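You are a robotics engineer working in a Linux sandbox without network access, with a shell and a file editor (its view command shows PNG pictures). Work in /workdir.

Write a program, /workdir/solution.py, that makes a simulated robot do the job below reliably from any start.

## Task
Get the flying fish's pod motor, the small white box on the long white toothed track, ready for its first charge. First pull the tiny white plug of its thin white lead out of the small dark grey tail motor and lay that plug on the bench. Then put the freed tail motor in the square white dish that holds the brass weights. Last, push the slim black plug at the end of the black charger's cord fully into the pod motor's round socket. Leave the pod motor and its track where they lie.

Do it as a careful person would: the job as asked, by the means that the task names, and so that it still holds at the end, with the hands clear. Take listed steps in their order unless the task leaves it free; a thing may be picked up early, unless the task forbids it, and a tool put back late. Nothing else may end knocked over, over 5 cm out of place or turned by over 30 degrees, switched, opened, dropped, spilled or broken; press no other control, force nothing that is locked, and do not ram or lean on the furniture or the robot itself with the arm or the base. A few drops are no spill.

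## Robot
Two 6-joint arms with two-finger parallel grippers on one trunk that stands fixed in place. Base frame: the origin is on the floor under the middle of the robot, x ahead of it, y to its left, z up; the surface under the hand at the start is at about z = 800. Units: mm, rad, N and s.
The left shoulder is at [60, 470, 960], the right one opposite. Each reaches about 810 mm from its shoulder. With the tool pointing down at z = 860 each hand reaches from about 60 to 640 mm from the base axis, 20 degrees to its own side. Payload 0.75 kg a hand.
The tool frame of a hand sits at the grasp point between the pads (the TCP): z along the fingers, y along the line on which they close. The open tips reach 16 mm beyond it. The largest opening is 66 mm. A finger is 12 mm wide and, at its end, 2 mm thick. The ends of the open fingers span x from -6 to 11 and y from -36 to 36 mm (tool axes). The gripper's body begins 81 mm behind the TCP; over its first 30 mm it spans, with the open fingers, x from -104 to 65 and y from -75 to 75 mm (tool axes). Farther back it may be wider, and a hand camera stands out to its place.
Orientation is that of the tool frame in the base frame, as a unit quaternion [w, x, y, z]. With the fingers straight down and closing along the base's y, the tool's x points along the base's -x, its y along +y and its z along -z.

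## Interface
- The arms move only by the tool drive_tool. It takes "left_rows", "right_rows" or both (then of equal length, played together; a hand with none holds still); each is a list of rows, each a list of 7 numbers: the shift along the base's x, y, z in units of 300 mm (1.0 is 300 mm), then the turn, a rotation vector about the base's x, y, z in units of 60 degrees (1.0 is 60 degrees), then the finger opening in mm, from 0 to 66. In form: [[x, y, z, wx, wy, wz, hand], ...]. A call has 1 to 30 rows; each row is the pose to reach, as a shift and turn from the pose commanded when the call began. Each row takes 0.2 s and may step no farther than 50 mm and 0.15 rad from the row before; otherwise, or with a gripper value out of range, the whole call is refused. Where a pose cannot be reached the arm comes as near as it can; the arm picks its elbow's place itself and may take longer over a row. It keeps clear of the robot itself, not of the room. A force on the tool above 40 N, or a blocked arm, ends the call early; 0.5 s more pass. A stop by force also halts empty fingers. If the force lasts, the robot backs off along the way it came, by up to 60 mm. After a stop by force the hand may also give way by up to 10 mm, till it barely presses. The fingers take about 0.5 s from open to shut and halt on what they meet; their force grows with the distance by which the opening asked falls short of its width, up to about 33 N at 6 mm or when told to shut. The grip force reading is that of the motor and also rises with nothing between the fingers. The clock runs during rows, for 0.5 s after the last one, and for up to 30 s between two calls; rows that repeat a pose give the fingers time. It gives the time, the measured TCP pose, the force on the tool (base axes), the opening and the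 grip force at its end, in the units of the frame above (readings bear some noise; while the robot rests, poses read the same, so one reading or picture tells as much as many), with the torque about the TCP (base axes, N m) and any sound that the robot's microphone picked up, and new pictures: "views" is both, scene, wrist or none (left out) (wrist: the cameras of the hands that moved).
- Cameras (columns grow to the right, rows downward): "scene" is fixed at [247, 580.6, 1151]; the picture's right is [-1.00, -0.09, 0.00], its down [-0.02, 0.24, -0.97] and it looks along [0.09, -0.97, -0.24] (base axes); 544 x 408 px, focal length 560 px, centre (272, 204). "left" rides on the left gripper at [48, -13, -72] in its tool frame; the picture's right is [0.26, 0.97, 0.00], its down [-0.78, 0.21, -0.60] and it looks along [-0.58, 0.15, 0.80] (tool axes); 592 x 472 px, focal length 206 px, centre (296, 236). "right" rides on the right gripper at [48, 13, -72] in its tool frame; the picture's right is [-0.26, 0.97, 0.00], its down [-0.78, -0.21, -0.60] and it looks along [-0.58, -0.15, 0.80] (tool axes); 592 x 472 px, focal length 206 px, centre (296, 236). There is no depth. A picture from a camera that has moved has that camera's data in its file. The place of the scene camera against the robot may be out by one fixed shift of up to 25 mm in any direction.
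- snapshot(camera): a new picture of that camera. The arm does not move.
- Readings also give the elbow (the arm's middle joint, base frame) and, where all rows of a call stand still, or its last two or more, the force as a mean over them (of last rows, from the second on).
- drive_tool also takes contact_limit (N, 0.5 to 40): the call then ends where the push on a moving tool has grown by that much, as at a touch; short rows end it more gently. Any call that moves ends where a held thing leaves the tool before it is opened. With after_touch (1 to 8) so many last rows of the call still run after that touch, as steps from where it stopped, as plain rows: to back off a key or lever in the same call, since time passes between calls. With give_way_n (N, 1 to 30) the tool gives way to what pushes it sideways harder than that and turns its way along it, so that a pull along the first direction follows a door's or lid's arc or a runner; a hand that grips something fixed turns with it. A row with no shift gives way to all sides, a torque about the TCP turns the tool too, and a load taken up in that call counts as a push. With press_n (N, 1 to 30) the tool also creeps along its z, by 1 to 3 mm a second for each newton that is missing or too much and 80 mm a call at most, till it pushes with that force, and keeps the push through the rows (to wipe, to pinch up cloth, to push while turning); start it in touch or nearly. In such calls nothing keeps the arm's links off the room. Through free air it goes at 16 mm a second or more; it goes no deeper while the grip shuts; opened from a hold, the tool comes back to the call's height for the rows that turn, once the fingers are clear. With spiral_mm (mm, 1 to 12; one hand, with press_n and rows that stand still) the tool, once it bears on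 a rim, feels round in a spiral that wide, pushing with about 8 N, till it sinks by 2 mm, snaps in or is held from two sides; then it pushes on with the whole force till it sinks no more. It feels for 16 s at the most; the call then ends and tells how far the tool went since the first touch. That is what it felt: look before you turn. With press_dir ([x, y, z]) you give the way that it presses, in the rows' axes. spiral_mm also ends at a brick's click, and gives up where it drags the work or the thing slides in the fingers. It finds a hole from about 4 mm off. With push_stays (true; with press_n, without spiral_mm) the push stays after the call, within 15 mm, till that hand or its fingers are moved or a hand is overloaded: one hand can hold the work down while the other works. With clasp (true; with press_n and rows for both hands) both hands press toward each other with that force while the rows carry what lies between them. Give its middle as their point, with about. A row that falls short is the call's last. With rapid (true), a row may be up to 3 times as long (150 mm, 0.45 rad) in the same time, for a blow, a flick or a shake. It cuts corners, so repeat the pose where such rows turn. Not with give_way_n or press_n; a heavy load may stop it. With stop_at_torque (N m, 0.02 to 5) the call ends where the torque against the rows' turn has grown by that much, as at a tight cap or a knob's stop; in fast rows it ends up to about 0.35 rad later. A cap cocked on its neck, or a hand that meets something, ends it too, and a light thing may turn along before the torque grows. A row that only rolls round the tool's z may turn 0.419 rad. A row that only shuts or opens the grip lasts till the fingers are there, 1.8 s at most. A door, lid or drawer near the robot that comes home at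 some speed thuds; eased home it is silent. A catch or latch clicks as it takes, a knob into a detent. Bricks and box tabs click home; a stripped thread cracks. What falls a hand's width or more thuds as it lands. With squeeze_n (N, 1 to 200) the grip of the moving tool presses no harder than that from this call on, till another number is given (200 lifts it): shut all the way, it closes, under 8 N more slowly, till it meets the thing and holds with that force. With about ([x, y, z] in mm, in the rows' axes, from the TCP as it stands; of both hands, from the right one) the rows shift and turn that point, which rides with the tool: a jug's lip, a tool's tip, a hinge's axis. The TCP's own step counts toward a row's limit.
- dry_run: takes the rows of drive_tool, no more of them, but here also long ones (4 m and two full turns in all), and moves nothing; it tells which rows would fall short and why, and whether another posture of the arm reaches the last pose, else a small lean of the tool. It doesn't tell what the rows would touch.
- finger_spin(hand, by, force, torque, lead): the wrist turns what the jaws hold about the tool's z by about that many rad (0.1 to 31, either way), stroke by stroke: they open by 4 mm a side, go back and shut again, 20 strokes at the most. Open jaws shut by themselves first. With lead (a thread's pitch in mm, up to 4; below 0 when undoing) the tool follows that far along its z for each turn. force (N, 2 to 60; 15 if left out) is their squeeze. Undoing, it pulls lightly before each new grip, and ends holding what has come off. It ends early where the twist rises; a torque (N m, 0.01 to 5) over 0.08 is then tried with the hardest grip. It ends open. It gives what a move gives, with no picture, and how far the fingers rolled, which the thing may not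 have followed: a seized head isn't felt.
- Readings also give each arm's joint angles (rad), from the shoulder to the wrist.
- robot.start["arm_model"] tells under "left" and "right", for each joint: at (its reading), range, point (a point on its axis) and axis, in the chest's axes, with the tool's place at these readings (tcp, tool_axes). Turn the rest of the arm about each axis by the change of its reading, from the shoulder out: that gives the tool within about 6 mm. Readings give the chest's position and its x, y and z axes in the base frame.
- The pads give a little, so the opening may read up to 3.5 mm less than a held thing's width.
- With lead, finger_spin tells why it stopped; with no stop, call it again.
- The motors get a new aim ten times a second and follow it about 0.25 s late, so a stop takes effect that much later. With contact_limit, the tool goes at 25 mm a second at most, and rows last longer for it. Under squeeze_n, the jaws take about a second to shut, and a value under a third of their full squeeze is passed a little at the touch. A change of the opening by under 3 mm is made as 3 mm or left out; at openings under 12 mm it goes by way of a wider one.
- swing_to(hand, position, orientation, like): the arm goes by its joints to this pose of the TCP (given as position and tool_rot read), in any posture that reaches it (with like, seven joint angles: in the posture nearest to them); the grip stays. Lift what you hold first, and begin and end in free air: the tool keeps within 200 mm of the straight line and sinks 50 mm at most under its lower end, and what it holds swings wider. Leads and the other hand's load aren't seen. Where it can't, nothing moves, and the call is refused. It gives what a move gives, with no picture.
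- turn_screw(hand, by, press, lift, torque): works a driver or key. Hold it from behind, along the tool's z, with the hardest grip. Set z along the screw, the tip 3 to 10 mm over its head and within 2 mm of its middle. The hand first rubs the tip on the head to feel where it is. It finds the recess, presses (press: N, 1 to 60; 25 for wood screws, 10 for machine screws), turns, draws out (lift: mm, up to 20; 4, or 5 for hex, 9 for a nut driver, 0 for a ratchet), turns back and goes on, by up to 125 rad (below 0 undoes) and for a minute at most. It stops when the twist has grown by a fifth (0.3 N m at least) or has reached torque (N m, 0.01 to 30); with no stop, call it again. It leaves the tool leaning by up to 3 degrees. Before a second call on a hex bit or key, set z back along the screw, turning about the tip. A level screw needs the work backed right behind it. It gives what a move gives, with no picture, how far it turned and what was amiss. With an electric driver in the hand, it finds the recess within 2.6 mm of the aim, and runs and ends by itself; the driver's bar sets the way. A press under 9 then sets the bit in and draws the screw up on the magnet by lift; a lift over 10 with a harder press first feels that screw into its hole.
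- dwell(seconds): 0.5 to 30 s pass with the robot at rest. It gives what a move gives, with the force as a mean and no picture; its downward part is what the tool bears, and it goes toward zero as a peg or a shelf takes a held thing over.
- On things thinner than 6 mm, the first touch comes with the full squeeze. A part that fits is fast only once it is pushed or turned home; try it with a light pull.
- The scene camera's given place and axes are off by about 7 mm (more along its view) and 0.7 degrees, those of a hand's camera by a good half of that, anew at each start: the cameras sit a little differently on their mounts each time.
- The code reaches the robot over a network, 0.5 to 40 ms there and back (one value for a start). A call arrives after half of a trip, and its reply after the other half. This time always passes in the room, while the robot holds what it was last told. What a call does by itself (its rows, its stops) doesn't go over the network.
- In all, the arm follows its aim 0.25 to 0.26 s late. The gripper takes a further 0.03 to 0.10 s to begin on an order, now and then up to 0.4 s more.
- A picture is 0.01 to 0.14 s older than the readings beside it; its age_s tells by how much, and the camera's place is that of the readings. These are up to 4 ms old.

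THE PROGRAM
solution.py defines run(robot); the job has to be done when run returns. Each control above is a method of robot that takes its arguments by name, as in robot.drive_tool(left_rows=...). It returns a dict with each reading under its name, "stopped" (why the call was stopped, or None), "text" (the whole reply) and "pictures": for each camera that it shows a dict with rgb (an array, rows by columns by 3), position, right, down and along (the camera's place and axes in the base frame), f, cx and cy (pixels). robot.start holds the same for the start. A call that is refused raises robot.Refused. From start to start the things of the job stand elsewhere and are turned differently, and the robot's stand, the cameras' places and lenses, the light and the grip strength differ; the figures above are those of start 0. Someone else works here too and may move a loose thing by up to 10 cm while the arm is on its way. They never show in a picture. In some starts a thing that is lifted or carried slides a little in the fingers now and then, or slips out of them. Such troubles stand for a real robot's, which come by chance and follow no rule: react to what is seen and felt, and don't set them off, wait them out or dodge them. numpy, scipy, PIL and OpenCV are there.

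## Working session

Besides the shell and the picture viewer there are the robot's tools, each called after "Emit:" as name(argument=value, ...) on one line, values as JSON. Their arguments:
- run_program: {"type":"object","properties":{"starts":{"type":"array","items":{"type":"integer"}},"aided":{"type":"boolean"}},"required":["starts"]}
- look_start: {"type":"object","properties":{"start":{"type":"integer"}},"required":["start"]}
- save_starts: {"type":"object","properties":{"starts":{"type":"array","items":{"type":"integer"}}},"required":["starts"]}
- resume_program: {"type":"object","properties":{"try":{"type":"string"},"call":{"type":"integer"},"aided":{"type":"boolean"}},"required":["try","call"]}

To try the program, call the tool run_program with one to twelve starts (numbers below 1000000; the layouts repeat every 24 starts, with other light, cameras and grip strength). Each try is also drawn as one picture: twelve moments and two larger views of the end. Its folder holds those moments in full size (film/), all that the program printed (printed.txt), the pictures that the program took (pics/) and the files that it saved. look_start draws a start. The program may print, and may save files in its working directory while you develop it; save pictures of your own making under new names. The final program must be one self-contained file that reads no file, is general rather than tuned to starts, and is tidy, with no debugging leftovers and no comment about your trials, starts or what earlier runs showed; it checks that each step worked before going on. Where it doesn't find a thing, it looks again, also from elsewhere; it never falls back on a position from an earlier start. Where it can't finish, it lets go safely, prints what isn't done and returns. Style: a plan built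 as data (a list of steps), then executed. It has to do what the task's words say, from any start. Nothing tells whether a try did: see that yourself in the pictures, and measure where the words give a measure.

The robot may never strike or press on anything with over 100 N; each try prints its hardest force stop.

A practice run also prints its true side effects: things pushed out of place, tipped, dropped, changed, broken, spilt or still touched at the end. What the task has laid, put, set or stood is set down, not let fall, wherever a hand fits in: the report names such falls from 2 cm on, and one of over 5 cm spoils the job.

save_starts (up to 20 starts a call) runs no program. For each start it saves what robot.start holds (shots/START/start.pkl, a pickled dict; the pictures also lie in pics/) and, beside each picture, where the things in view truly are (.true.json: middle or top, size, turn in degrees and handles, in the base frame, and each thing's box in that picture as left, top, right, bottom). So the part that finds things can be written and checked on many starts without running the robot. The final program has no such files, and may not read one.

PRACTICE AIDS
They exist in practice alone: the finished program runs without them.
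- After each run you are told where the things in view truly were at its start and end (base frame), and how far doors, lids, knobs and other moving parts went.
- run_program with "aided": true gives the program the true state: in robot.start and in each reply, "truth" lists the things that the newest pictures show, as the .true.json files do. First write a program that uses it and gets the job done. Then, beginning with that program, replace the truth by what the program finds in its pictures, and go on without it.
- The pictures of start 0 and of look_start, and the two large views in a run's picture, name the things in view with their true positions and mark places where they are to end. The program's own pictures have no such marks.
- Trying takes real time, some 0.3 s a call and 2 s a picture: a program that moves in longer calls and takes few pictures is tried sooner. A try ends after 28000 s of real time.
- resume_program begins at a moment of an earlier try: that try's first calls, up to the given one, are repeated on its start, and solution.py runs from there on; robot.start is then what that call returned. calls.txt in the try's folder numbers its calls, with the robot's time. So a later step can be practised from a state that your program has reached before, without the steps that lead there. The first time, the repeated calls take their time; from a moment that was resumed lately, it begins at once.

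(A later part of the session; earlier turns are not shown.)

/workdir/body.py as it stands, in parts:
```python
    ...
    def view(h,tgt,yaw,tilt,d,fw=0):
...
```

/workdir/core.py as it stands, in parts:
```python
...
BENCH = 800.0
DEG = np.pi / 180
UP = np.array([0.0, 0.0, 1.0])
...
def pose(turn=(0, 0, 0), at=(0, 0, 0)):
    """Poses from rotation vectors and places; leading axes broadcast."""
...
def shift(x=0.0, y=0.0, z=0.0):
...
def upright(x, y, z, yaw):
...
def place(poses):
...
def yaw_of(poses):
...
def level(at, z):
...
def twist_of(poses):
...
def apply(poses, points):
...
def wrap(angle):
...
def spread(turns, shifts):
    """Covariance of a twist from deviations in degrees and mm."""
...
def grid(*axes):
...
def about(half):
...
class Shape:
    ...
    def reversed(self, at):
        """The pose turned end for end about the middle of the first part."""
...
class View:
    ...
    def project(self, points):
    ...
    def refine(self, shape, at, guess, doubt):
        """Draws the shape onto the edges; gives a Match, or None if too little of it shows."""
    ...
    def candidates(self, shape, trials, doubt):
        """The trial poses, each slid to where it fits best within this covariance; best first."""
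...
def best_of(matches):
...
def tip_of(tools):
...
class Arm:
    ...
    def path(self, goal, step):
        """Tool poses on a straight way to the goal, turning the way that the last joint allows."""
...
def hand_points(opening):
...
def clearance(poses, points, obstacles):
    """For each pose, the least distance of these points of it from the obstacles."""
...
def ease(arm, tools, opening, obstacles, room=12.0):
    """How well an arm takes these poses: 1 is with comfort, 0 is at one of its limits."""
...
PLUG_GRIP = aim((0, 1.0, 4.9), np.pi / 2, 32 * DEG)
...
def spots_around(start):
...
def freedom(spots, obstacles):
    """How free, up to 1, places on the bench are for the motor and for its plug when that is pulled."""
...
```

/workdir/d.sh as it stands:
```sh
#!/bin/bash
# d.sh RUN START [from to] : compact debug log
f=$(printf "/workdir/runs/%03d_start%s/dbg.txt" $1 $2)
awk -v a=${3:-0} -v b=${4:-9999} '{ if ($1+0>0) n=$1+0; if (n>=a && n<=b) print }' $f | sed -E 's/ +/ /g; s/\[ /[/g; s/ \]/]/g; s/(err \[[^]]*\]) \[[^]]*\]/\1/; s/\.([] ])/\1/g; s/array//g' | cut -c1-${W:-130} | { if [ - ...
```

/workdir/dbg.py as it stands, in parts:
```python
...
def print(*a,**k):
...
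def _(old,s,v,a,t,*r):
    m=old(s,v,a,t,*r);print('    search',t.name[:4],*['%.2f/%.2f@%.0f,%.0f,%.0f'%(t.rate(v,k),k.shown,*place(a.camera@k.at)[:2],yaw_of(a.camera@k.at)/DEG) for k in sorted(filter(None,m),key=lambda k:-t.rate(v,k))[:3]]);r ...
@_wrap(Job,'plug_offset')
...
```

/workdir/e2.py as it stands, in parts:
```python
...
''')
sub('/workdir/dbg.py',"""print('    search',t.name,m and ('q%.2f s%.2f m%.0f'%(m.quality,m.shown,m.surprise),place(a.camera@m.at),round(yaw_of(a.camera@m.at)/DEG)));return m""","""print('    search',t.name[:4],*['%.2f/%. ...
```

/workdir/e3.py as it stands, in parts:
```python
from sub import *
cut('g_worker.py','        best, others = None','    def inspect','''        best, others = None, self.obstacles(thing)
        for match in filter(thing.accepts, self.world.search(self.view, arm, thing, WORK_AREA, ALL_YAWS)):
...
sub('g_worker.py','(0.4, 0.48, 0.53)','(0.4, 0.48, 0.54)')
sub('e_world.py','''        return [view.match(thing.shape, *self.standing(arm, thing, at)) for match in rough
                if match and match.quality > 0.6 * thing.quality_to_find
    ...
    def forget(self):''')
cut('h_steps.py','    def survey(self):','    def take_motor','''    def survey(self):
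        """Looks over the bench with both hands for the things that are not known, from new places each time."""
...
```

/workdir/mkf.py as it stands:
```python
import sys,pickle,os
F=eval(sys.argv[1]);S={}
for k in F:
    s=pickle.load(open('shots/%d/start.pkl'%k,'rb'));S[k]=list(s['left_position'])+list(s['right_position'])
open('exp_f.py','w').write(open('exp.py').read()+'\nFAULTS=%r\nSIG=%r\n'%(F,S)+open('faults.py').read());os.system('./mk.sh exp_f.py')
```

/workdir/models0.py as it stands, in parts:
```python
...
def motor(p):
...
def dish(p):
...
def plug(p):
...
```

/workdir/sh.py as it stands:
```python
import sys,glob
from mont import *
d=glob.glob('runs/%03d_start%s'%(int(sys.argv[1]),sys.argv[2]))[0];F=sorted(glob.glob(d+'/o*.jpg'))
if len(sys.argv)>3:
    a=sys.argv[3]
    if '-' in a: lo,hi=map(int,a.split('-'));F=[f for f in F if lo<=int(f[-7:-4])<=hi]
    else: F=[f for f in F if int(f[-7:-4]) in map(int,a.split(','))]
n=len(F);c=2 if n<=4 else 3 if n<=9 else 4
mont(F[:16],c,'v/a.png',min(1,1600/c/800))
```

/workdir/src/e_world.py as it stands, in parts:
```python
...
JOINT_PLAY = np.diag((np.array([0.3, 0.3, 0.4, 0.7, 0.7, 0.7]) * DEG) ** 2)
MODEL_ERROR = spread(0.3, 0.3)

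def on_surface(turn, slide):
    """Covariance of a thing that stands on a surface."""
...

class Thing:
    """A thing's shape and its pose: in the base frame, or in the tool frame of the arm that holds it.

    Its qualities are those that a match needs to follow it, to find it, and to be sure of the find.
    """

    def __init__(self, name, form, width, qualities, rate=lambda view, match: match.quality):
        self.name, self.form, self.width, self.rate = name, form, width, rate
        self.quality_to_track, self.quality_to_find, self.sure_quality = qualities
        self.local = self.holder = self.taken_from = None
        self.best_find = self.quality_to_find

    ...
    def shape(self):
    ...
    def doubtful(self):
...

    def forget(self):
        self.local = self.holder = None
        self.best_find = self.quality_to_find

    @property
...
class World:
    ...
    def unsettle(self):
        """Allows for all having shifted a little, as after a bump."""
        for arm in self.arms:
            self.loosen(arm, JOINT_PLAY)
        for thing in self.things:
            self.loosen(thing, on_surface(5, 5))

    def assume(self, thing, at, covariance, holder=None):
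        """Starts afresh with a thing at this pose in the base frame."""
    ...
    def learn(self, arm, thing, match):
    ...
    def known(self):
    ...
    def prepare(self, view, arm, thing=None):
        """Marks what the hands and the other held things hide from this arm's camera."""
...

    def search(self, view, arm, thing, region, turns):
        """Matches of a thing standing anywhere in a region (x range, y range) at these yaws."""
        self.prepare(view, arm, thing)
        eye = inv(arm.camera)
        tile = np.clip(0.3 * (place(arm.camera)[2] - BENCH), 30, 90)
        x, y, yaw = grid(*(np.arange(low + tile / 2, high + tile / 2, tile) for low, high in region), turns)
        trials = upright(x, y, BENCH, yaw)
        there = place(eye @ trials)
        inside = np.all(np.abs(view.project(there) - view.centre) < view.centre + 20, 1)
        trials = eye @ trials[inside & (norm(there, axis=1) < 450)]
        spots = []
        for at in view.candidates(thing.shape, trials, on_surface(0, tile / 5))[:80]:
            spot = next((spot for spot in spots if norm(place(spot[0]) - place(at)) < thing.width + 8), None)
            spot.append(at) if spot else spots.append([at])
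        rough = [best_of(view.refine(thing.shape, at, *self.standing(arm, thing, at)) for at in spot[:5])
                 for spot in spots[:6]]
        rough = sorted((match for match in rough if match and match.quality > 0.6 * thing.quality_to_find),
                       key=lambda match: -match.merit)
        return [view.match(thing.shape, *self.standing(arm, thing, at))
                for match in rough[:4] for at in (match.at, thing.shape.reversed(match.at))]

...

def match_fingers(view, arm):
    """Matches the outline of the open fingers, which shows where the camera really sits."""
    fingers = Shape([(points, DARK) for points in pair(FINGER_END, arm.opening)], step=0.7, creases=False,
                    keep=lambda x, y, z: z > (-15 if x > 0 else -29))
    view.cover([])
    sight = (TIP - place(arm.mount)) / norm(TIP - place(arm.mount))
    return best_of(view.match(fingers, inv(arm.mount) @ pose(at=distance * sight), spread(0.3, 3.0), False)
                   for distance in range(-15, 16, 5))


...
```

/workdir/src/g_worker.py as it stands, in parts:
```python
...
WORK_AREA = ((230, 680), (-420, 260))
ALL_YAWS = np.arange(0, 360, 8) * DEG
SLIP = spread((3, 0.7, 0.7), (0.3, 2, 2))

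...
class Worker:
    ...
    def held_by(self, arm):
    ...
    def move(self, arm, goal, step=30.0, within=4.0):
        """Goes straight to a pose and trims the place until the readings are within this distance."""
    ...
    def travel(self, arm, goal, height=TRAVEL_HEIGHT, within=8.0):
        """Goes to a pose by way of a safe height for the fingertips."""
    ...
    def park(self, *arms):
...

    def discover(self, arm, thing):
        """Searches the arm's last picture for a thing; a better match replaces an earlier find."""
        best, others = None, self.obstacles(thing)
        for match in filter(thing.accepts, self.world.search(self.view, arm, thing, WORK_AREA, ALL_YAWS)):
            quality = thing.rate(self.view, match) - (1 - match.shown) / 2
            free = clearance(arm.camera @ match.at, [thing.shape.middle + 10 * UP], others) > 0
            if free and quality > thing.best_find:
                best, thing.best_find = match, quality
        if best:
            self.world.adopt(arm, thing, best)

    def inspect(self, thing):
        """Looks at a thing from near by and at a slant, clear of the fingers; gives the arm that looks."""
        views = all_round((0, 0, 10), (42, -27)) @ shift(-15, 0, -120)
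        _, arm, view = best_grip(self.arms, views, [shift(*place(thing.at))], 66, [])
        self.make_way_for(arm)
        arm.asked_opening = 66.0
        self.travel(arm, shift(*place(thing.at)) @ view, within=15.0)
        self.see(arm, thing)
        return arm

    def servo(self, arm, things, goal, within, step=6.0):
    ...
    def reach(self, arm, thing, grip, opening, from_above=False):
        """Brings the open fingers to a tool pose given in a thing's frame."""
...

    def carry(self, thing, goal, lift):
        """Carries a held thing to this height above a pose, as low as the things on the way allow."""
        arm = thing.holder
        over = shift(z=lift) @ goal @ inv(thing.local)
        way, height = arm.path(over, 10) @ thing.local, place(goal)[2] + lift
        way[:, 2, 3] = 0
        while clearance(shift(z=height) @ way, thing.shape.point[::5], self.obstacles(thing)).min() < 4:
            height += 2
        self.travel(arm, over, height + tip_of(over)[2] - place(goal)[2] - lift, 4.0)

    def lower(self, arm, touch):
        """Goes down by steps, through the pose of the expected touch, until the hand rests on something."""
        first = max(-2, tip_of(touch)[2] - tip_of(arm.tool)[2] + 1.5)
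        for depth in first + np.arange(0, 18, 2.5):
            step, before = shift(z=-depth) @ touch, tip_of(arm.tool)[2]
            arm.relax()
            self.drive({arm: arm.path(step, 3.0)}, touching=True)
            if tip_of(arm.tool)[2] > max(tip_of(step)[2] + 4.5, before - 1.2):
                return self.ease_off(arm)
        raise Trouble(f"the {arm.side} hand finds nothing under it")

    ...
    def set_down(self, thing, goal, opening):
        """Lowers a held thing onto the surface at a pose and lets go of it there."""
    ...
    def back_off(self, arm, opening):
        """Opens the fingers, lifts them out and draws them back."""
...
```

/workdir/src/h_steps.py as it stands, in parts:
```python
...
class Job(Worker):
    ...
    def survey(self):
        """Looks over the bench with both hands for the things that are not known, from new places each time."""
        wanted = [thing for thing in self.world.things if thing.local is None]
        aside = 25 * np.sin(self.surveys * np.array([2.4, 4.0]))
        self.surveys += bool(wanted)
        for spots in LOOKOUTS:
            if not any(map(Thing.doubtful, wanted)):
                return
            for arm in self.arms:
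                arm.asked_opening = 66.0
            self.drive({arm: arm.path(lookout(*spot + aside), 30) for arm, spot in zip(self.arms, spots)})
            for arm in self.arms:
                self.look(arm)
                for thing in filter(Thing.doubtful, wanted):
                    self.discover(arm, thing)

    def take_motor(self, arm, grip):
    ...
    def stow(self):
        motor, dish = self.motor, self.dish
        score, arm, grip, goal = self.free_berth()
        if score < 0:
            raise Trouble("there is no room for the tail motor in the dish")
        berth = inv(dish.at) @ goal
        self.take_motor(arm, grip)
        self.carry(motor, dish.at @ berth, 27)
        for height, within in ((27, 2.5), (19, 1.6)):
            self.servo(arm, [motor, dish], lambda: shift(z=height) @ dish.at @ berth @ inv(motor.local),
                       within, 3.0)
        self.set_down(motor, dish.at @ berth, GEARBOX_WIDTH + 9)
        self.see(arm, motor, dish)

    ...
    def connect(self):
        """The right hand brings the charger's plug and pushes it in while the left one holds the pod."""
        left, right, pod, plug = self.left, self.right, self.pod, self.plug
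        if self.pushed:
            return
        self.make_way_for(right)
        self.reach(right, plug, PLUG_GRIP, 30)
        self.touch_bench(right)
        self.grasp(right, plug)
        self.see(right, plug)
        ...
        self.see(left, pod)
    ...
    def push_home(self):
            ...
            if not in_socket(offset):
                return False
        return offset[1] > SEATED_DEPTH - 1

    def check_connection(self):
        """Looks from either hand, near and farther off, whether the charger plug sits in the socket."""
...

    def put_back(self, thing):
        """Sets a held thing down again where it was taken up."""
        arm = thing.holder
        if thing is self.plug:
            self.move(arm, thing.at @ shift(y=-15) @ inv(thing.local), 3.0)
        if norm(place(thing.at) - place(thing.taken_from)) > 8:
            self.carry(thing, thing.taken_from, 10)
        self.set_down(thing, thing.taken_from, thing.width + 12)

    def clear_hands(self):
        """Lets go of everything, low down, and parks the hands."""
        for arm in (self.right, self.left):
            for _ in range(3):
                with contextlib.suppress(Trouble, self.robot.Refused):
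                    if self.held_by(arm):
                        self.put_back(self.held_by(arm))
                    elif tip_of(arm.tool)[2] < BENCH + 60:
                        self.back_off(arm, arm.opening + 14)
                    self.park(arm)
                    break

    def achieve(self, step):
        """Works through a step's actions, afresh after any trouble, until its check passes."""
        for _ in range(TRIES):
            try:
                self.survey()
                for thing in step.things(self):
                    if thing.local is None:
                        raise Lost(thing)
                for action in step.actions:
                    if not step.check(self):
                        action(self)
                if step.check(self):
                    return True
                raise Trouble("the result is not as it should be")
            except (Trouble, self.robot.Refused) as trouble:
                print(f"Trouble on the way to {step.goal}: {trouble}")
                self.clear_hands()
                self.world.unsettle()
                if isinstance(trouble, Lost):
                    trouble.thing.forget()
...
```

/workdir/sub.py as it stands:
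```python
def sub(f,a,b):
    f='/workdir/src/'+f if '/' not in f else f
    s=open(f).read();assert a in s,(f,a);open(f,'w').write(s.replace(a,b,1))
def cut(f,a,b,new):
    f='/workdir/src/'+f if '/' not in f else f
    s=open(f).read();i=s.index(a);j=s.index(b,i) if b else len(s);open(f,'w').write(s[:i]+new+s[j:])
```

```bash
cd /workdir; W=125 ./d.sh 26 6 32 60 | grep -v search; echo ...; W=125 ./d.sh 26 6 132 196 | grep -v '^ search'
```

```text
 32 look r | tail d216 q0.59 s0.84 e4.4/0.8 m4
Trouble INJECT moved tail motor
 34 mv l n30 t85 [458.5 -60.4 894.3] err [-2.2 -2 -0.7] F [-18 22 0] w 40.0
 35 mv l n2 t86 [458.9 -58.7 857] err [-1.7 -0.2 2.1] F [3 -4 6] w 40.0
 36 look l | tail d152 q0.57 s1.00 e26.1/3.5 m41 | char d269 q0.22 s1.00 e13.5/3.4 m28 X
 37 mv l n2 t89 [458 -58 848.1] err [-0.1 -0.7 -7.2] F [18 -22 -5] w 40.0
 38 mv l n1 t90 [458.6 -56.5 855.2] err [0.4 0.8 -0.2] F [16 -20 -5] w 40.0
 39 look l | tail d150 q0.61 s1.00 e0.9/1.0 m4 | char d278 q0.05 s0.63 e0.8/0.1 m0 X
 40 mv l n4 t92 [459 -72.7 830.4] err [-2.7 -0.5 -0.5] F [-16 20 2] w 40.0
 41 look l | tail d123 q0.63 s1.00 e2.7/1.3 m17
 42 mv l n2 t95 [460.8 -70.4 828.5] err [-0.1 0.5 -2.4] F [19 -23 -5] w 40.0
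 43 look l | tail d121 q0.61 s1.00 e0.5/1.3 m12
 44 mv l n4 t98 [459.9 -77.8 818.1] err [-2.8 0.9 0.6] F [-17 22 1] w 40.0
 45 mv l n1 t99 [462.2 -79.3 817.7] err [-0.4 -0.6 0.1] F [-19 19 4] w 40.0
 46 look l | tail d109 q0.59 s1.00 e1.8/0.7 m11
 47 mv l n1 t101 [462.5 -78.2 817.3] err [0.6 -0.7 -0.2] F [15 -18 -6] w 40.0
 48 look l | tail d109 q0.64 s1.00 e0.5/1.4 m15
 49 fingers l 0 -> 21.0 32.9 [462.1 -77.3 817.8] F [14 -18 -0]
 50 look l | tail d109 q0.66 s0.92 e0.2/1.7 m1
 51 mv r n1 t106 [478.7 -162.2 892.9] err [-0 -0.2 -2.1] F [-2 -1 -8] w 26.0
 52 mv r n1 t107 [476.8 -138.7 892.5] err [0.4 -1.3 -2.5] F [-17 -9 0] w 26.0
 53 mv r n2 t108 [477.5 -136.4 854.9] err [1.2 1.1 0.4] F [3 0 5] w 26.0
 54 look r | tail d171 q0.52 s0.65 e24.4/1.7 m60 X
 55 look r | tail d170 q0.41 s0.69 e16.8/10.5 m17
 56 mv r n3 t112 [472.2 -119 869.1] err [-3.5 -1.2 -1.3] F [-18 -13 -1] w 26.0
 57 mv r n1 t112 [475.8 -116.7 870.2] err [0.1 1.1 -0.1] F [-18 -11 -1] w 26.0
 58 look r | tail d170 q0.34 s0.62 e1.4/0.7 m2 X
 59 look r | tail d170 q0.36 s0.59 e7.6/5.4 m8 X
Trouble on the way to pull the lead's plug out of the tail motor and lay it on the bench: the tail motor is not to be seen
== clear_hands t 114.5
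 60 mv r n1 t116 [475.5 -116.3 893.3] err [-0.7 0.1 -1.7] F [-2 -3 -8] w 26.0
...
132 mv l n2 t250 [468.9 71.2 821.2] err [0.1 -1.6 2.3] F [7 -8 -7] w 9.5
133 mv l n6 t252 [487.3 75.2 817.9] err [-2.7 -0.2 -0.9] F [-15 15 2] w 9.5
134 mv l n1 t253 [490.1 75.8 818.6] err [0.1 0.3 -0.2] F [-16 16 2] w 9.5
Trouble INJECT drop [490.1 75.8 818.6]
137 mv l n3 t258 [493 74.1 818.3] err [3 -1.5 5.6] F [6 -6 9] w 9.5
138 mv l n1 t259 [493.2 73.8 818.3] err [0.3 -0.3 0] F [2 -4 6] w 9.5
139 fingers l 24 -> 24.4 0.1 [493.2 73.7 817.9] F [2 -3 5]
140 mv l n5 t262 [494.1 73 841.1] err [0.9 -0.8 -1.8] F [-1 1 -9] w 24.4
141 mv l n3 t263 [484.7 75 877.6] err [2.1 -2.1 3.7] F [17 -17 -3] w 24.4
142 mv l n1 t265 [484.2 74.8 894.1] err [-0.5 -0.2 -0.9] F [0 1 -10] w 66.1
143 mv l n9 t267 [390.6 68.8 894] err [-5.5 -3.1 -1] F [1 -2 5] w 66.1
144 mv l n1 t268 [395 71.8 889.2] err [-1.1 -0.1 -0.1] F [2 -2 5] w 66.1
145 look l | dish d213 q0.73 s1.00 e2.4/0.6 m0 | tail d246 q0.70 s1.00 e0.6/0.3 m0
 weights [[19.9, -20.3], [-20.3, -0.4], [3.4, -2.0]]
== stow t 268.8
Trouble INJECT moved dish
146 mv l n1 t270 [391.5 73.8 895.9] err [-1.3 1.3 0.9] F [3 -2 -7] w 40.0
149 mv l n57 t284 [449.3 -47.1 894.8] err [-6 -5.5 -0.2] F [21 -23 -2] w 40.0
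150 mv l n2 t285 [453.5 -42.8 895.1] err [-1.9 -1.2 0.1] F [20 -24 -1] w 40.0
151 mv l n2 t286 [456.6 -40.6 855.7] err [1.2 1 -0.1] F [3 -4 4] w 40.0
152 look l | tail d150 q0.68 s1.00 e2.0/0.8 m1
153 mv l n4 t289 [455.1 -56.4 830.6] err [-3.1 -0.6 -0.4] F [-16 20 2] w 40.0
154 look l | tail d123 q0.65 s1.00 e0.8/0.1 m0
155 mv l n2 t292 [455.2 -57 830.5] err [-2.9 -1.2 -0.5] F [-18 19 2] w 40.0
156 mv l n2 t293 [458.5 -55.6 831.5] err [0.4 0.2 0.5] F [-17 20 2] w 40.0
157 look l | tail d124 q0.67 s1.00 e0.6/0.1 m0
158 mv l n5 t296 [460.7 -64.1 818.7] err [0.9 -0.3 1.4] F [-16 21 2] w 40.0
159 mv l n1 t297 [460.4 -65 818.2] err [0.6 -1.2 0.9] F [3 -4 5] w 40.0
160 mv l n1 t298 [457.4 -61.4 812.7] err [-2.4 2.3 -4.5] F [-10 10 3] w 40.0
161 mv l n2 t299 [460.5 -64.3 816.9] err [0.7 -0.6 -0.4] F [-18 21 2] w 40.0
162 look l | tail d109 q0.67 s1.00 e0.4/0.4 m1
163 fingers l 0 -> 21.0 33.1 [462.3 -65.4 816.8] F [-2 2 3]
164 mv l n2 t302 [461.7 -63.7 841.8] err [-0.5 1.7 -5.4] F [-2 2 -9] w 21.0
165 mv l n8 t305 [476 130.7 856.2] err [4.8 -1.9 9] F [16 -9 -6] w 21.0
166 mv l n2 t306 [473.7 131.7 853] err [2.5 -1 5.8] F [-12 7 7] w 21.0
167 mv l n1 t307 [472 131.1 849.8] err [0.8 -1.6 2.6] F [-1 -1 10] w 21.0
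168 look l | tail d109 q0.66 s0.90 e2.6/8.2 m6 | dish d142 q0.29 s0.51 e14.4/1.4 m15 X
169 look l | dish d142 q0.34 s0.57 e26.9/0.7 m14 X | tail d109 q0.63 s0.90 e0.4/0.8 m3
Trouble on the way to put the tail motor in the dish: the dish is not to be seen
== clear_hands t 309.0
== put_back t 309.0
 ! 170 None ['heard: click']
170 mv l n8 t312 [459.6 -61 833.3] err [-0.7 5 -16.6] F [-15 18 3] w 21.0
171 mv l n3 t313 [461.7 -66.3 852.7] err [1.4 -0.3 2.8] F [19 -22 -6] w 21.0
172 mv l n1 t314 [463.9 -67.8 841.9] err [3.5 -1.8 14] F [4 -3 8] w 21.0
173 mv l n2 t315 [462.9 -67.7 835.7] err [2.6 -1.7 7.8] F [2 1 11] w 21.0
174 mv l n2 t316 [462 -67.5 835.1] err [1.7 -1.5 7.2] F [-10 12 13] w 21.0
175 mv l n1 t317 [461.7 -67.7 835.2] err [-0.3 -0.2 0.1] F [-6 6 8] w 21.0
== put_back t 317.4
176 mv l n1 t318 [461.8 -67.9 835.1] err [1.4 -1.9 7.2] F [7 -7 12] w 21.0
177 mv l n1 t319 [461.6 -67.8 835.1] err [1.2 -1.8 7.2] F [-4 6 14] w 21.0
178 mv l n1 t320 [461.1 -67.8 835.2] err [-0.4 -0 0.1] F [-7 8 8] w 21.0
== put_back t 320.3
179 mv l n1 t321 [461 -67.7 835.1] err [0.6 -1.7 7.2] F [-2 3 11] w 21.0
180 mv l n1 t322 [461.7 -68.9 834.9] err [1.3 -2.9 7] F [1 -0 17] w 21.0
181 mv l n1 t323 [461.8 -69.2 835] err [0.1 -0.3 0.1] F [-12 12 9] w 21.0
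== survey t 323.1
183 mv l n31 t331 [421.7 93.7 986.5] err [1.6 -1 1.5] F [15 -20 4] w 65.8
183 mv r n7 t331 [439.7 -144.8 985.5] err [-0.4 0.5 0.5] F [-2 -0 -8] w 66.1
184 look l | tail d109 q0.27 s1.00 e13.9/15.1 m16 X
185 look r | dish d296 q0.86 s0.94 e9.4/1.2 m1 | char d297 q0.68 s1.00 e6.7/0.5 m1
== make_room t 334.1
186 mv l n10 t337 [295.2 282.5 995.8] err [0.2 0.4 10.8] F [9 -10 2] w 65.8
187 mv r n26 t343 [496 -140.1 890.2] err [-1.9 -0.6 -4.8] F [18 8 -3] w 66.1
188 mv r n1 t344 [497.9 -139.3 888.9] err [0.1 0.2 -0.3] F [3 2 4] w 66.1
189 look r | dish d223 q0.94 s1.00 e3.5/0.6 m1 | pod d288 q0.76 s1.00 e1.0/0.6 m1
 weights [[-22.6, -20.8], [-3.6, 20.3], [-6.1, -3.1]]
== stow t 344.8
190 mv r n1 t346 [497.3 -139.7 894] err [-0.7 -0.3 -1] F [-4 -1 -7] w 66.1
191 mv r n26 t352 [295.5 -279 995.5] err [0.5 3 10.5] F [10 8 5] w 66.1
192 mv l n2 t354 [274.9 285.9 1035.9] err [-1.8 1 -1.7] F [4 -4 -3] w 39.8
193 look l | tail d109 q0.25 s0.99 e14.1/9.5 m10 X
194 look l | tail d109 q0.29 s1.00 e14.0/16.1 m10 X
Trouble on the way to put the tail motor in the dish: the tail motor is not to be seen
== clear_hands t 355.5
== put_back t 355.5
196 mv l n33 t364 [456.1 -67.6 859.4] err [-4.3 -1.6 3.5] F [-14 18 2] w 39.8
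```

View /workdir/runs/026_start6/film.png

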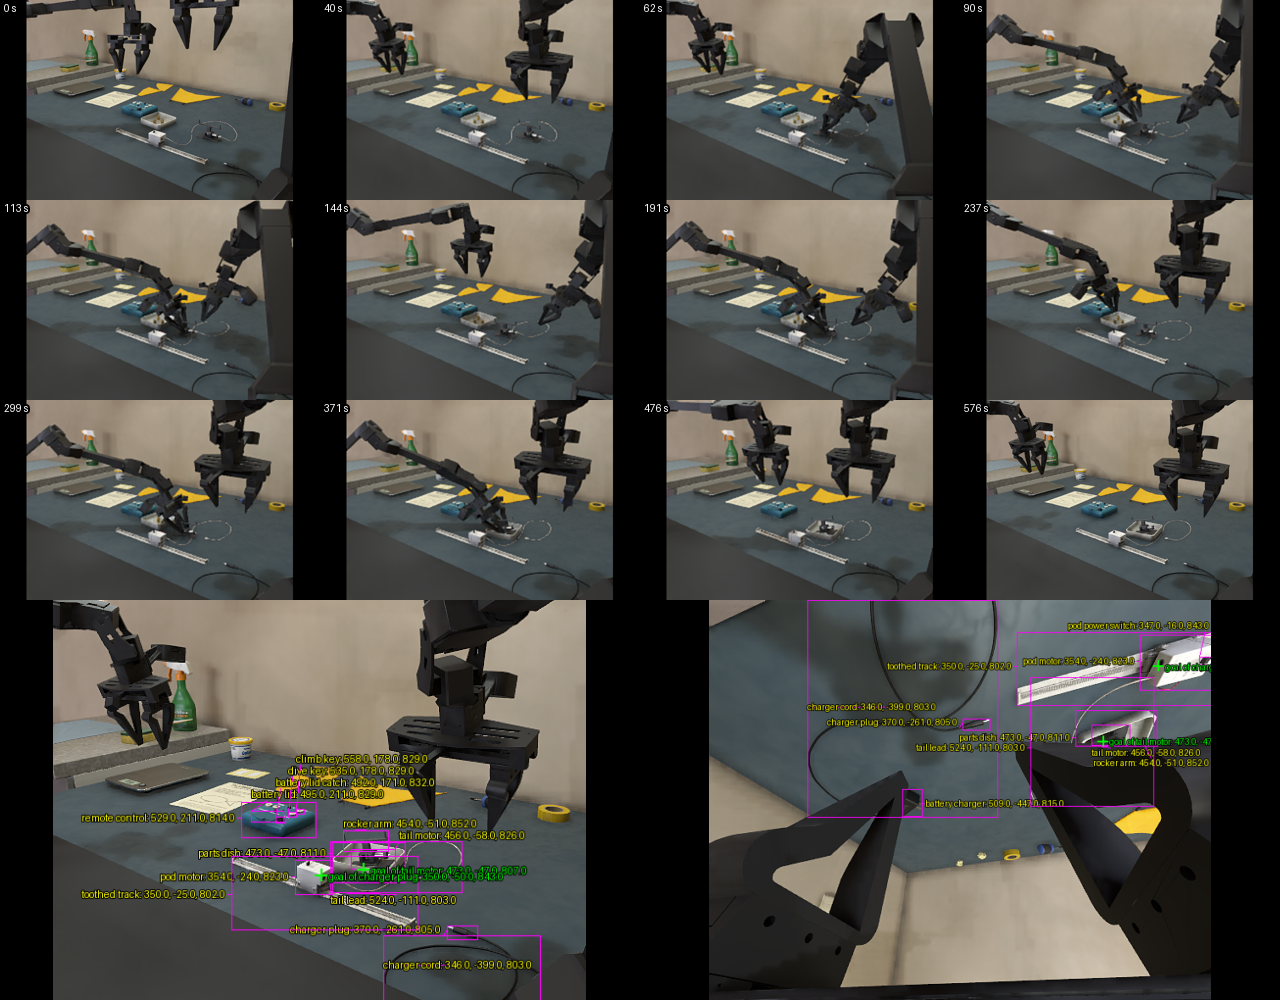

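```bash
cd /workdir; for d in runs/02[345]_start*; do r=${d:5:3}; s=${d##*start}; W=200 ./d.sh $((10#$r)) $s | awk -v s=$s '/== stow/{p=1} p&&/fingers . 0/{q=1;printf "S%s:",s;next} q&&/ mv /{split($0,a,/[][]/);split(a[2],b," ");split(a[4],c," ");printf " %s z%.0f(%+.0f)",$4,b[3]-816.5,c[3]} q&&/look/{print "";exit}'; done | cut -c1-110
```

```text
S10: n2 z31(+0) n16 z33(+2)
S11: n2 z30(-2) n7 z34(+2)
S12: n2 z30(+0) n10 z35(+5) n1 z31(+1)
S13: n2 z30(-3) n4 z36(+4)
S8: n2 z30(-0) n11 z34(+3)
S9: n2 z28(-3) n6 z36(+5) n1 z30(-1)
S14: n2 z27(-2) n17 z25(-5) n1 z33(+3) n1 z28(-1) n1 z29(-1)
S15: n2 z29(-2) n7 z30(-2)
S16: n2 z24(-5) n9 z37(+7) n2 z25(-4)
S17: n2 z28(-2) n14 z28(-2)
S18: n2 z33(+2) n8 z37(+6) n1 z28(-3)
S19: n2 z26(-3) n17 z29(+0)
S21: n2 z30(-2) n6 z42(+9) n2 z30(-2)
S23: n2 z34(+4) n11 z33(+2)
S26: n2 z33(+2) n8 z37(+6) n1 z27(-4)
S41: n2 z28(-2) n6 z39(+8) n2 z29(-2)
S42: n2 z29(-2) n8 z42(+10) n2 z29(-3)
S44: n2 z30(-2) n7 z43(+10) n2 z31(-2)
S45: n2 z25(-6) n6 z40(+9) n2 z28(-2)
S46: n2 z30(+0) n8 z28(-1)
```

```bash
cd /workdir; W=125 ./d.sh 26 0 154 215 | grep -v '^ search' | grep -vE 'mv .* n[0-9][0-9]' | cut -c1-110| head -60; python3 sh.py 26 0 163-200
```

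```text
155 fingers r 14 -> 14.0 0.1 [343.2 -123.6 828.7] F [-7 -6 3]
156 mv r n5 t294 [342.1 -124.8 850.8] err [-1.1 -1.2 -2.8] F [-2 0 -10] w 14.0
157 mv r n3 t295 [342.5 -143 881.7] err [0.5 -0.2 0.8] F [10 11 -5] w 14.0
158 mv r n1 t296 [341.3 -144.3 894.5] err [-1.2 -1.3 -0.5] F [2 3 -8] w 14.0
== survey t 302.0
160 mv l n8 t304 [417.5 90.9 963.2] err [-2.6 -3.8 -21.8] F [-13 16 -6] w 66.1
160 mv r n7 t304 [440.4 -148.2 975.9] err [0.3 -3 -9.1] F [-12 -13 -6] w 66.1
161 look l | dish d280 q0.74 s1.00 e4.5/0.8 m0 | tail d287 q0.60 s0.99 e2.9/0.3 m1
162 look r | dish d293 q0.89 s0.84 e3.2/0.3 m0 | tail d302 q0.65 s1.00 e0.6/0.4 m1
163 mv l n4 t313 [304.5 75.8 994.3] err [4.4 1 9.3] F [9 -17 3] w 66.1
163 mv r n5 t313 [311.8 -203.2 990.8] err [1.7 2.1 5.8] F [9 12 3] w 66.1
164 look l | pod d304 q0.88 s1.00 e4.2/0.6 m1 | dish d357 q0.68 s0.74 e3.2/0.4 m2
165 look r | pod d332 q0.85 s1.00 e2.8/0.5 m1 | char d290 q0.75 s1.00 e0.6/0.4 m0
== connect t 317.1
166 mv l n9 t320 [293.4 283.3 992.4] err [-1.6 1.3 7.4] F [7 -10 5] w 66.1
168 mv r n2 t327 [336.7 -153.3 842.4] err [-0.8 -3.1 -0.6] F [2 2 6] w 30.0
169 look r | char d153 q0.74 s1.00 e4.3/0.7 m1
170 mv r n4 t329 [334.8 -135.6 818.5] err [1.1 -0 0.1] F [-8 -9 5] w 30.0
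171 look r | char d126 q0.73 s1.00 e0.4/0.2 m0
172 mv r n5 t332 [334.6 -126.7 808.2] err [2.9 0.7 3.3] F [-8 -10 10] w 29.7
173 mv r n2 t333 [335.2 -125.4 807.6] err [3.5 1.9 2.8] F [-4 -6 11] w 30.0
174 mv r n2 t334 [334.8 -125.5 807.6] err [3.2 1.9 2.8] F [2 -2 9] w 30.5
175 mv r n1 t335 [335.1 -125.2 807.9] err [0.3 0.2 0.3] F [-6 -8 10] w 30.0
176 look r | char d115 q0.70 s1.00 e0.3/0.2 m0
Trouble on the way to push the charger's plug into the pod motor's socket: something is in the way of the righ
== clear_hands t 335.8
177 fingers r 44 -> 43.7 0.1 [332.3 -124.8 808.2] F [-1 -4 10]
178 mv r n5 t339 [332.8 -124.7 829.4] err [0.6 0.1 -3.7] F [-1 -0 -9] w 44.0
179 mv r n3 t340 [337 -140.7 863.1] err [-0.1 2.1 4] F [11 10 -7] w 44.0
180 mv r n2 t341 [338.4 -141.4 895.7] err [1.4 -0.7 0.7] F [-1 0 -10] w 44.0
== survey t 347.1
== connect t 347.1
183 mv r n2 t354 [335.8 -152.8 842.5] err [-1.4 -2.3 -0.5] F [2 2 6] w 30.0
184 look r | char d152 q0.76 s1.00 e1.1/0.8 m0
185 mv r n4 t356 [332 -136.6 815.9] err [-1.5 -1.1 -2.6] F [-9 -8 6] w 30.0
186 look r | char d124 q0.73 s1.00 e1.0/0.2 m0
187 mv r n4 t359 [334.6 -125.2 808.5] err [3.1 2.1 3.7] F [-8 -11 10] w 29.7
188 mv r n2 t360 [334.7 -125.1 808.1] err [3.2 2.3 3.2] F [-0 -3 11] w 30.2
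189 mv r n2 t361 [334.6 -124.9 808.3] err [3.1 2.4 3.4] F [6 3 12] w 30.5
190 mv r n1 t362 [334.7 -125 808.4] err [0.1 -0.1 0.1] F [-0 -4 8] w 30.2
191 look r | char d116 q0.69 s1.00 e0.5/0.2 m0
Trouble on the way to push the charger's plug into the pod motor's socket: something is in the way of the righ
== clear_hands t 362.7
192 fingers r 44 -> 44.0 0.1 [332.7 -124.3 808.3] F [-0 -2 9]
193 mv r n5 t366 [331.9 -124.8 831] err [-0.9 -0.5 -2.3] F [-0 -1 -10] w 44.0
194 mv r n3 t367 [336.4 -142.1 861.9] err [-0 0.9 1.3] F [9 10 -7] w 44.0
195 mv r n2 t368 [336.4 -144 894.5] err [-0 -1.9 -0.5] F [-1 0 -10] w 44.0
== survey t 373.8
== connect t 373.8
198 mv r n2 t380 [337.9 -151.5 843.8] err [0.5 -0.9 0.8] F [2 2 6] w 30.0
199 look r | char d154 q0.76 s1.00 e0.5/0.7 m0
200 mv r n4 t383 [333.4 -137.8 817.5] err [-0.1 -1.6 -0.9] F [-7 -8 5] w 30.0
201 look r | char d125 q0.73 s1.00 e0.3/0.3 m0
202 mv r n4 t386 [331.5 -128.3 804.8] err [0.2 -0.2 0] F [-9 -9 5] w 30.0
203 look r | char d112 q0.68 s1.00 e0.4/0.4 m0
204 mv r n1 t388 [332.1 -127.1 804.5] err [0.2 0.8 1] F [-8 -9 7] w 29.7
205 mv r n2 t389 [332.4 -126.9 804] err [0.6 1 3.1] F [1 0 12] w 29.7
206 mv r n2 t390 [333 -126.9 803.9] err [1.1 1 5.4] F [-10 -13 15] w 29.1
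207 mv r n1 t391 [333 -126.8 803.9] err [-0 0.1 0] F [-6 -8 8] w 29.4
208 fingers r 0 -> 7.6 33.4 [334.3 -126.2 803.9] F [-3 -3 5]
```

View /workdir/v/a.png

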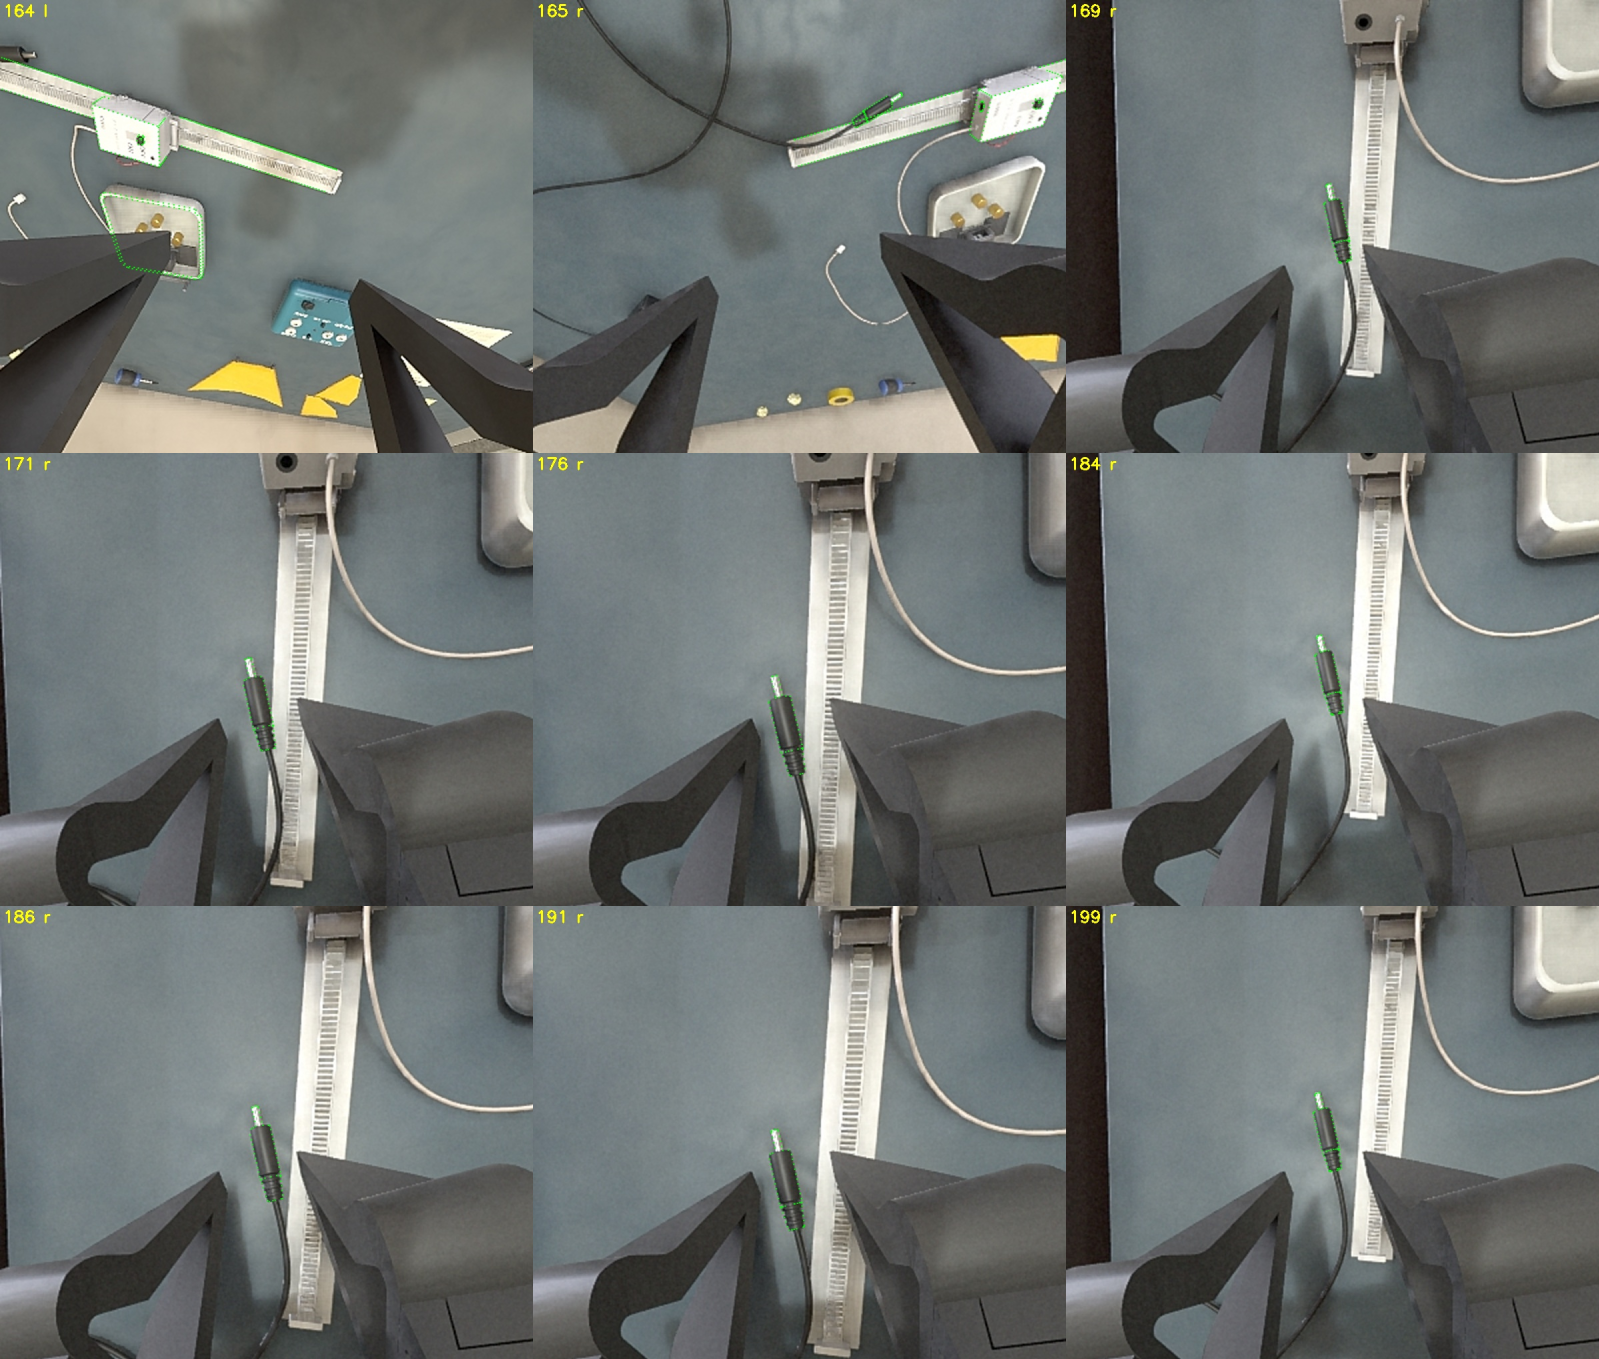

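```bash
cd /workdir; cat > e4.py <<'E'
from sub import *
# --- leaning search
sub('e_world.py','''class Thing:''','''# How a thing may rest: its pose over its spot on the bench, and the covariance of that.
STANDING = [(np.eye(4), on_surface(5, 5))]
LEANING = [(pose(np.array(turn) * DEG, 11 * UP), spread((8, 8, 5), (5, 5, 5)))
           for turn in ((20, 0, 0), (-20, 0, 0), (0, 25, 0), (0, -25, 0))]


class Thing:''')
sub('e_world.py','self.local = self.holder = self.taken_from = None','self.local = self.holder = self.taken_from = self.lost_at = None')
sub('e_world.py','''    def forget(self):
''','''    def forget(self):
        if self.local is not None:
            self.lost_at = place(self.at)[:2]
''')
cut('e_world.py','    def search(self','def match_fingers','''    def search(self, view, arm, thing, region, stance):
        """Matches of a thing that rests in this stance anywhere in a region (x range, y range)."""
        self.prepare(view, arm, thing)
        eye = inv(arm.camera)
        tile = np.clip(0.3 * (place(arm.camera)[2] - BENCH), 30, 90)
        x, y, yaw = grid(*(np.arange(low + tile / 2, high + tile / 2, tile) for low, high in region), ALL_YAWS)
        trials = eye @ upright(x, y, BENCH, yaw) @ stance[0]
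        inside = np.all(np.abs(view.project(place(trials)) - view.centre) < view.centre + 20, 1)
        trials = trials[inside & (norm(place(trials), axis=1) < 450)]
        spots = []
        for at in view.candidates(thing.shape, trials, on_surface(0, tile / 5))[:80]:
            spot = next((spot for spot in spots if norm(place(spot[0]) - place(at)) < thing.width + 8), None)
            spot.append(at) if spot else spots.append([at])
        rough = [best_of(view.refine(thing.shape, at, *self.resting(arm, thing, at, stance))
                         for at in spot[:5]) for spot in spots[:6]]
        rough = sorted((match for match in rough if match and match.quality > 0.6 * thing.quality_to_find),
                       key=lambda match: -match.merit)
        return [view.match(thing.shape, *self.resting(arm, thing, at, stance))
                for match in rough[:4] for at in (match.at, thing.shape.reversed(match.at))]

    def resting(self, arm, thing, at, stance):
        """Guess and covariance for a thing seen at a rough pose, given only its stance on the bench."""
        found, centred = arm.camera @ at, stance[0] @ shift(*thing.shape.middle)
        eye, middle = place(arm.camera), apply(found, [thing.shape.middle])[0]
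        middle = eye + (middle - eye) * (BENCH + place(centred)[2] - eye[2]) / (middle - eye)[2]
        found = upright(*middle, yaw_of(found)) @ shift(*-place(centred)) @ stance[0]
        rates = arm.rates(found)
        doubt = rates @ self.covariance[self.slot[arm], self.slot[arm]] @ rates.T + stance[1]
        return inv(arm.camera) @ found, doubt

    def adopt(self, arm, thing, match, stance):
        """Takes over a match of a thing whose place was not known."""
        self.assume(thing, level(arm.camera @ match.at, BENCH) @ stance[0], stance[1] + on_surface(30, 50))
        self.learn(arm, thing, match)


''')
sub('e_world.py','''MODEL_ERROR =''','''ALL_YAWS = np.arange(0, 360, 8) * DEG
MODEL_ERROR =''')
sub('g_worker.py','''ALL_YAWS = np.arange(0, 360, 8) * DEG
''','')
cut('g_worker.py','    def discover(','    def inspect','''    def discover(self, arm, thing):
        """Searches the arm's last picture for a thing; a better match replaces an earlier find.

        Near where it was lost, it may also lean on something.
        """
        searches = [(WORK_AREA, stance) for stance in STANDING]
        if thing.lost_at is not None:
            searches += [(thing.lost_at[:, None] + about(80), stance) for stance in LEANING]
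        best, others = None, self.obstacles(thing)
        for region, stance in searches:
            if not thing.doubtful():
                break
            for match in filter(thing.accepts, self.world.search(self.view, arm, thing, region, stance)):
                quality = thing.rate(self.view, match) - (1 - match.shown) / 2 - 0.003 * place(stance[0])[2]
                free = clearance(arm.camera @ match.at, [thing.shape.middle + 10 * UP], others) > 0
                if free and quality > thing.best_find:
                    best, thing.best_find = (match, stance), quality
        if best:
            self.world.adopt(arm, thing, *best)

''')
sub('h_steps.py','filter(Thing.doubtful, wanted):\n                    self.discover','wanted:\n                    self.discover')
# --- carrying
cut('g_worker.py','    def carry(','    def lower(','''    def carry(self, thing, goal, lift):
        """Carries a held thing, in short moves and as low as the things on the way allow, to above a pose."""
        arm = thing.holder
        over = shift(z=lift) @ goal @ inv(thing.local)
        way, height = arm.path(over, 10) @ thing.local, place(goal)[2] + lift
        way[:, 2, 3] = 0
        while clearance(shift(z=height) @ way, thing.shape.point[::5], self.obstacles(thing)).min() < 11:
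            height += 2
        self.move(arm, shift(z=max(0, height - place(thing.at)[2])) @ arm.tool, 12.0)
        for at in way[3:-3:6]:
            self.move(arm, shift(z=height) @ at @ inv(thing.local), 25.0, 6.0)
        self.travel(arm, over, height + tip_of(over)[2] - place(goal)[2] - lift, 4.0)

''')
sub('h_steps.py','''        self.carry(motor, dish.at @ berth, 27)
        for height, within in ((27, 2.5), (19, 1.6)):''','''        self.carry(motor, dish.at @ berth, 31)
        for height, within in ((31, 3.0), (20, 1.6)):''')
sub('h_steps.py','''            for arm in self.arms:
                arm.asked_opening = 66.0
''','''            for arm in self.arms:
                arm.asked_opening = 0.0 if self.held_by(arm) else 66.0
''')
sub('h_steps.py','''        self.reach(right, plug, PLUG_GRIP, 30)
''','''        room = clearance(plug.at @ PLUG_GRIP, hand_points(30), self.obstacles(plug))
        self.reach(right, plug, PLUG_GRIP, 30 if room > 2 else 17)
''')
cut('h_steps.py','    def put_back(','    def achieve','''    def put_back(self, thing):
        """Sets a held thing down again, where it was taken up or at the nearest free spot."""
        arm, goal = thing.holder, thing.taken_from
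        if thing is self.plug:
            self.move(arm, thing.at @ shift(y=-15) @ inv(thing.local), 3.0)
        if norm(place(thing.at) - place(goal)) > 8:
            spots, obstacles = spots_around(goal), self.obstacles(thing)
            spots = spots[freedom(spots, obstacles) > 0.2]
            worth = np.minimum(ease(arm, spots @ inv(thing.local), thing.width + 12, obstacles), 0.5)
            goal = spots[np.argmax(worth - 0.002 * norm(twist_of(inv(goal) @ spots) * np.repeat((50, 1), 3), axis=1))]
            self.carry(thing, goal, 14)
        self.set_down(thing, goal, thing.width + 12)

    def clear_hands(self):
        """Lets go of everything, low down, and parks the hands."""
        for arm in (self.right, self.left):
            for attempt in range(4):
                with contextlib.suppress(Trouble, self.robot.Refused):
                    thing = self.held_by(arm)
                    if thing and attempt < 2:
                        self.put_back(thing)
                    elif thing:
                        thing.forget()
                        self.lower(arm, arm.tool)
                    if tip_of(arm.tool)[2] < BENCH + 60:
                        self.back_off(arm, arm.asked_opening or arm.opening + 12)
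                    self.park(arm)
                    break

    def recover(self, trouble):
        """Finds again what a carried thing was to go to, then clears the hands."""
        lost = trouble.thing if isinstance(trouble, Lost) else None
        if lost is self.dish and self.motor.holder:
            with contextlib.suppress(Trouble, self.robot.Refused):
                lost.forget()
                self.survey()
        elif lost:
            self.clear_hands()
            lost.forget()
        self.clear_hands()
        self.world.unsettle()

''')
cut('h_steps.py','                self.clear_hands()\n                self.world.unsettle()','        return False\n\n\n# ---','''                self.recover(trouble)
''')
sub('/workdir/dbg.py',"print('    search',t.name[:4],","print('    search',t.name[:4],'' if r[1] is STANDING[0] else 'lean',")
E
python3 e4.py; sed -n '/def achieve/,/^# ---/p' src/h_steps.py; python3 mkf.py "{0:['plug_50'],1:['motor_mid','plug_14'],3:['plug_mid'],6:['mv_dish2']}"
```

```text
    def achieve(self, step):
        """Works through a step's actions, afresh after any trouble, until its check passes."""
        for _ in range(TRIES):
            try:
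                self.survey()
                for thing in step.things(self):
                    if thing.local is None:
                        raise Lost(thing)
                for action in step.actions:
                    if not step.check(self):
                        action(self)
                if step.check(self):
                    return True
                raise Trouble("the result is not as it should be")
            except (Trouble, self.robot.Refused) as trouble:
                print(f"Trouble on the way to {step.goal}: {trouble}")
                self.recover(trouble)
        return False


# ---------------------------------------------------------------- the plan
```

```bash
cd /workdir; cat > e5.py <<'E'
from sub import *
cut('h_steps.py','            spots = spots[freedom(spots, obstacles) > 0.2]','            self.carry(thing, goal, 14)','''            worth = np.minimum(freedom(spots, obstacles),
                               ease(arm, spots @ inv(thing.local), thing.width + 12, obstacles))
            way = norm(place(spots) - place(goal), axis=1) + 50 * np.abs(wrap(yaw_of(spots) - yaw_of(goal)))
            goal = spots[np.argmax(np.minimum(worth, 0.4) - 0.002 * way)]
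''')
cut('h_steps.py','    def recover(','    def achieve','''    def recover(self, trouble):
        """Clears the hands and gives up what is in doubt; a dish that has moved is looked for first."""
        if trouble.thing is self.dish and self.motor.holder:
            self.dish.forget()
            with contextlib.suppress(Trouble, self.robot.Refused):
                self.survey()
        self.clear_hands()
        self.world.unsettle()
        if trouble.thing:
            trouble.thing.forget()

''')
sub('h_steps.py','''    def recover(self, trouble):
        """Clears the hands and gives up what is in doubt; a dish that has moved is looked for first."""
        if trouble.thing is self.dish''','''    def recover(self, lost):
        """Clears the hands and forgets a lost thing; a dish that has moved is looked for first."""
        if lost is self.dish''')
sub('h_steps.py','''        if trouble.thing:
            trouble.thing.forget()''','''        if lost:
            lost.forget()''')
sub('h_steps.py','self.recover(trouble)','self.recover(trouble.thing if isinstance(trouble, Lost) else None)')
E
python3 e5.py; python3 mkf.py "{0:['plug_50'],1:['motor_mid','plug_14'],3:['plug_mid'],6:['mv_dish2']}"
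```

```text
(no output)
```

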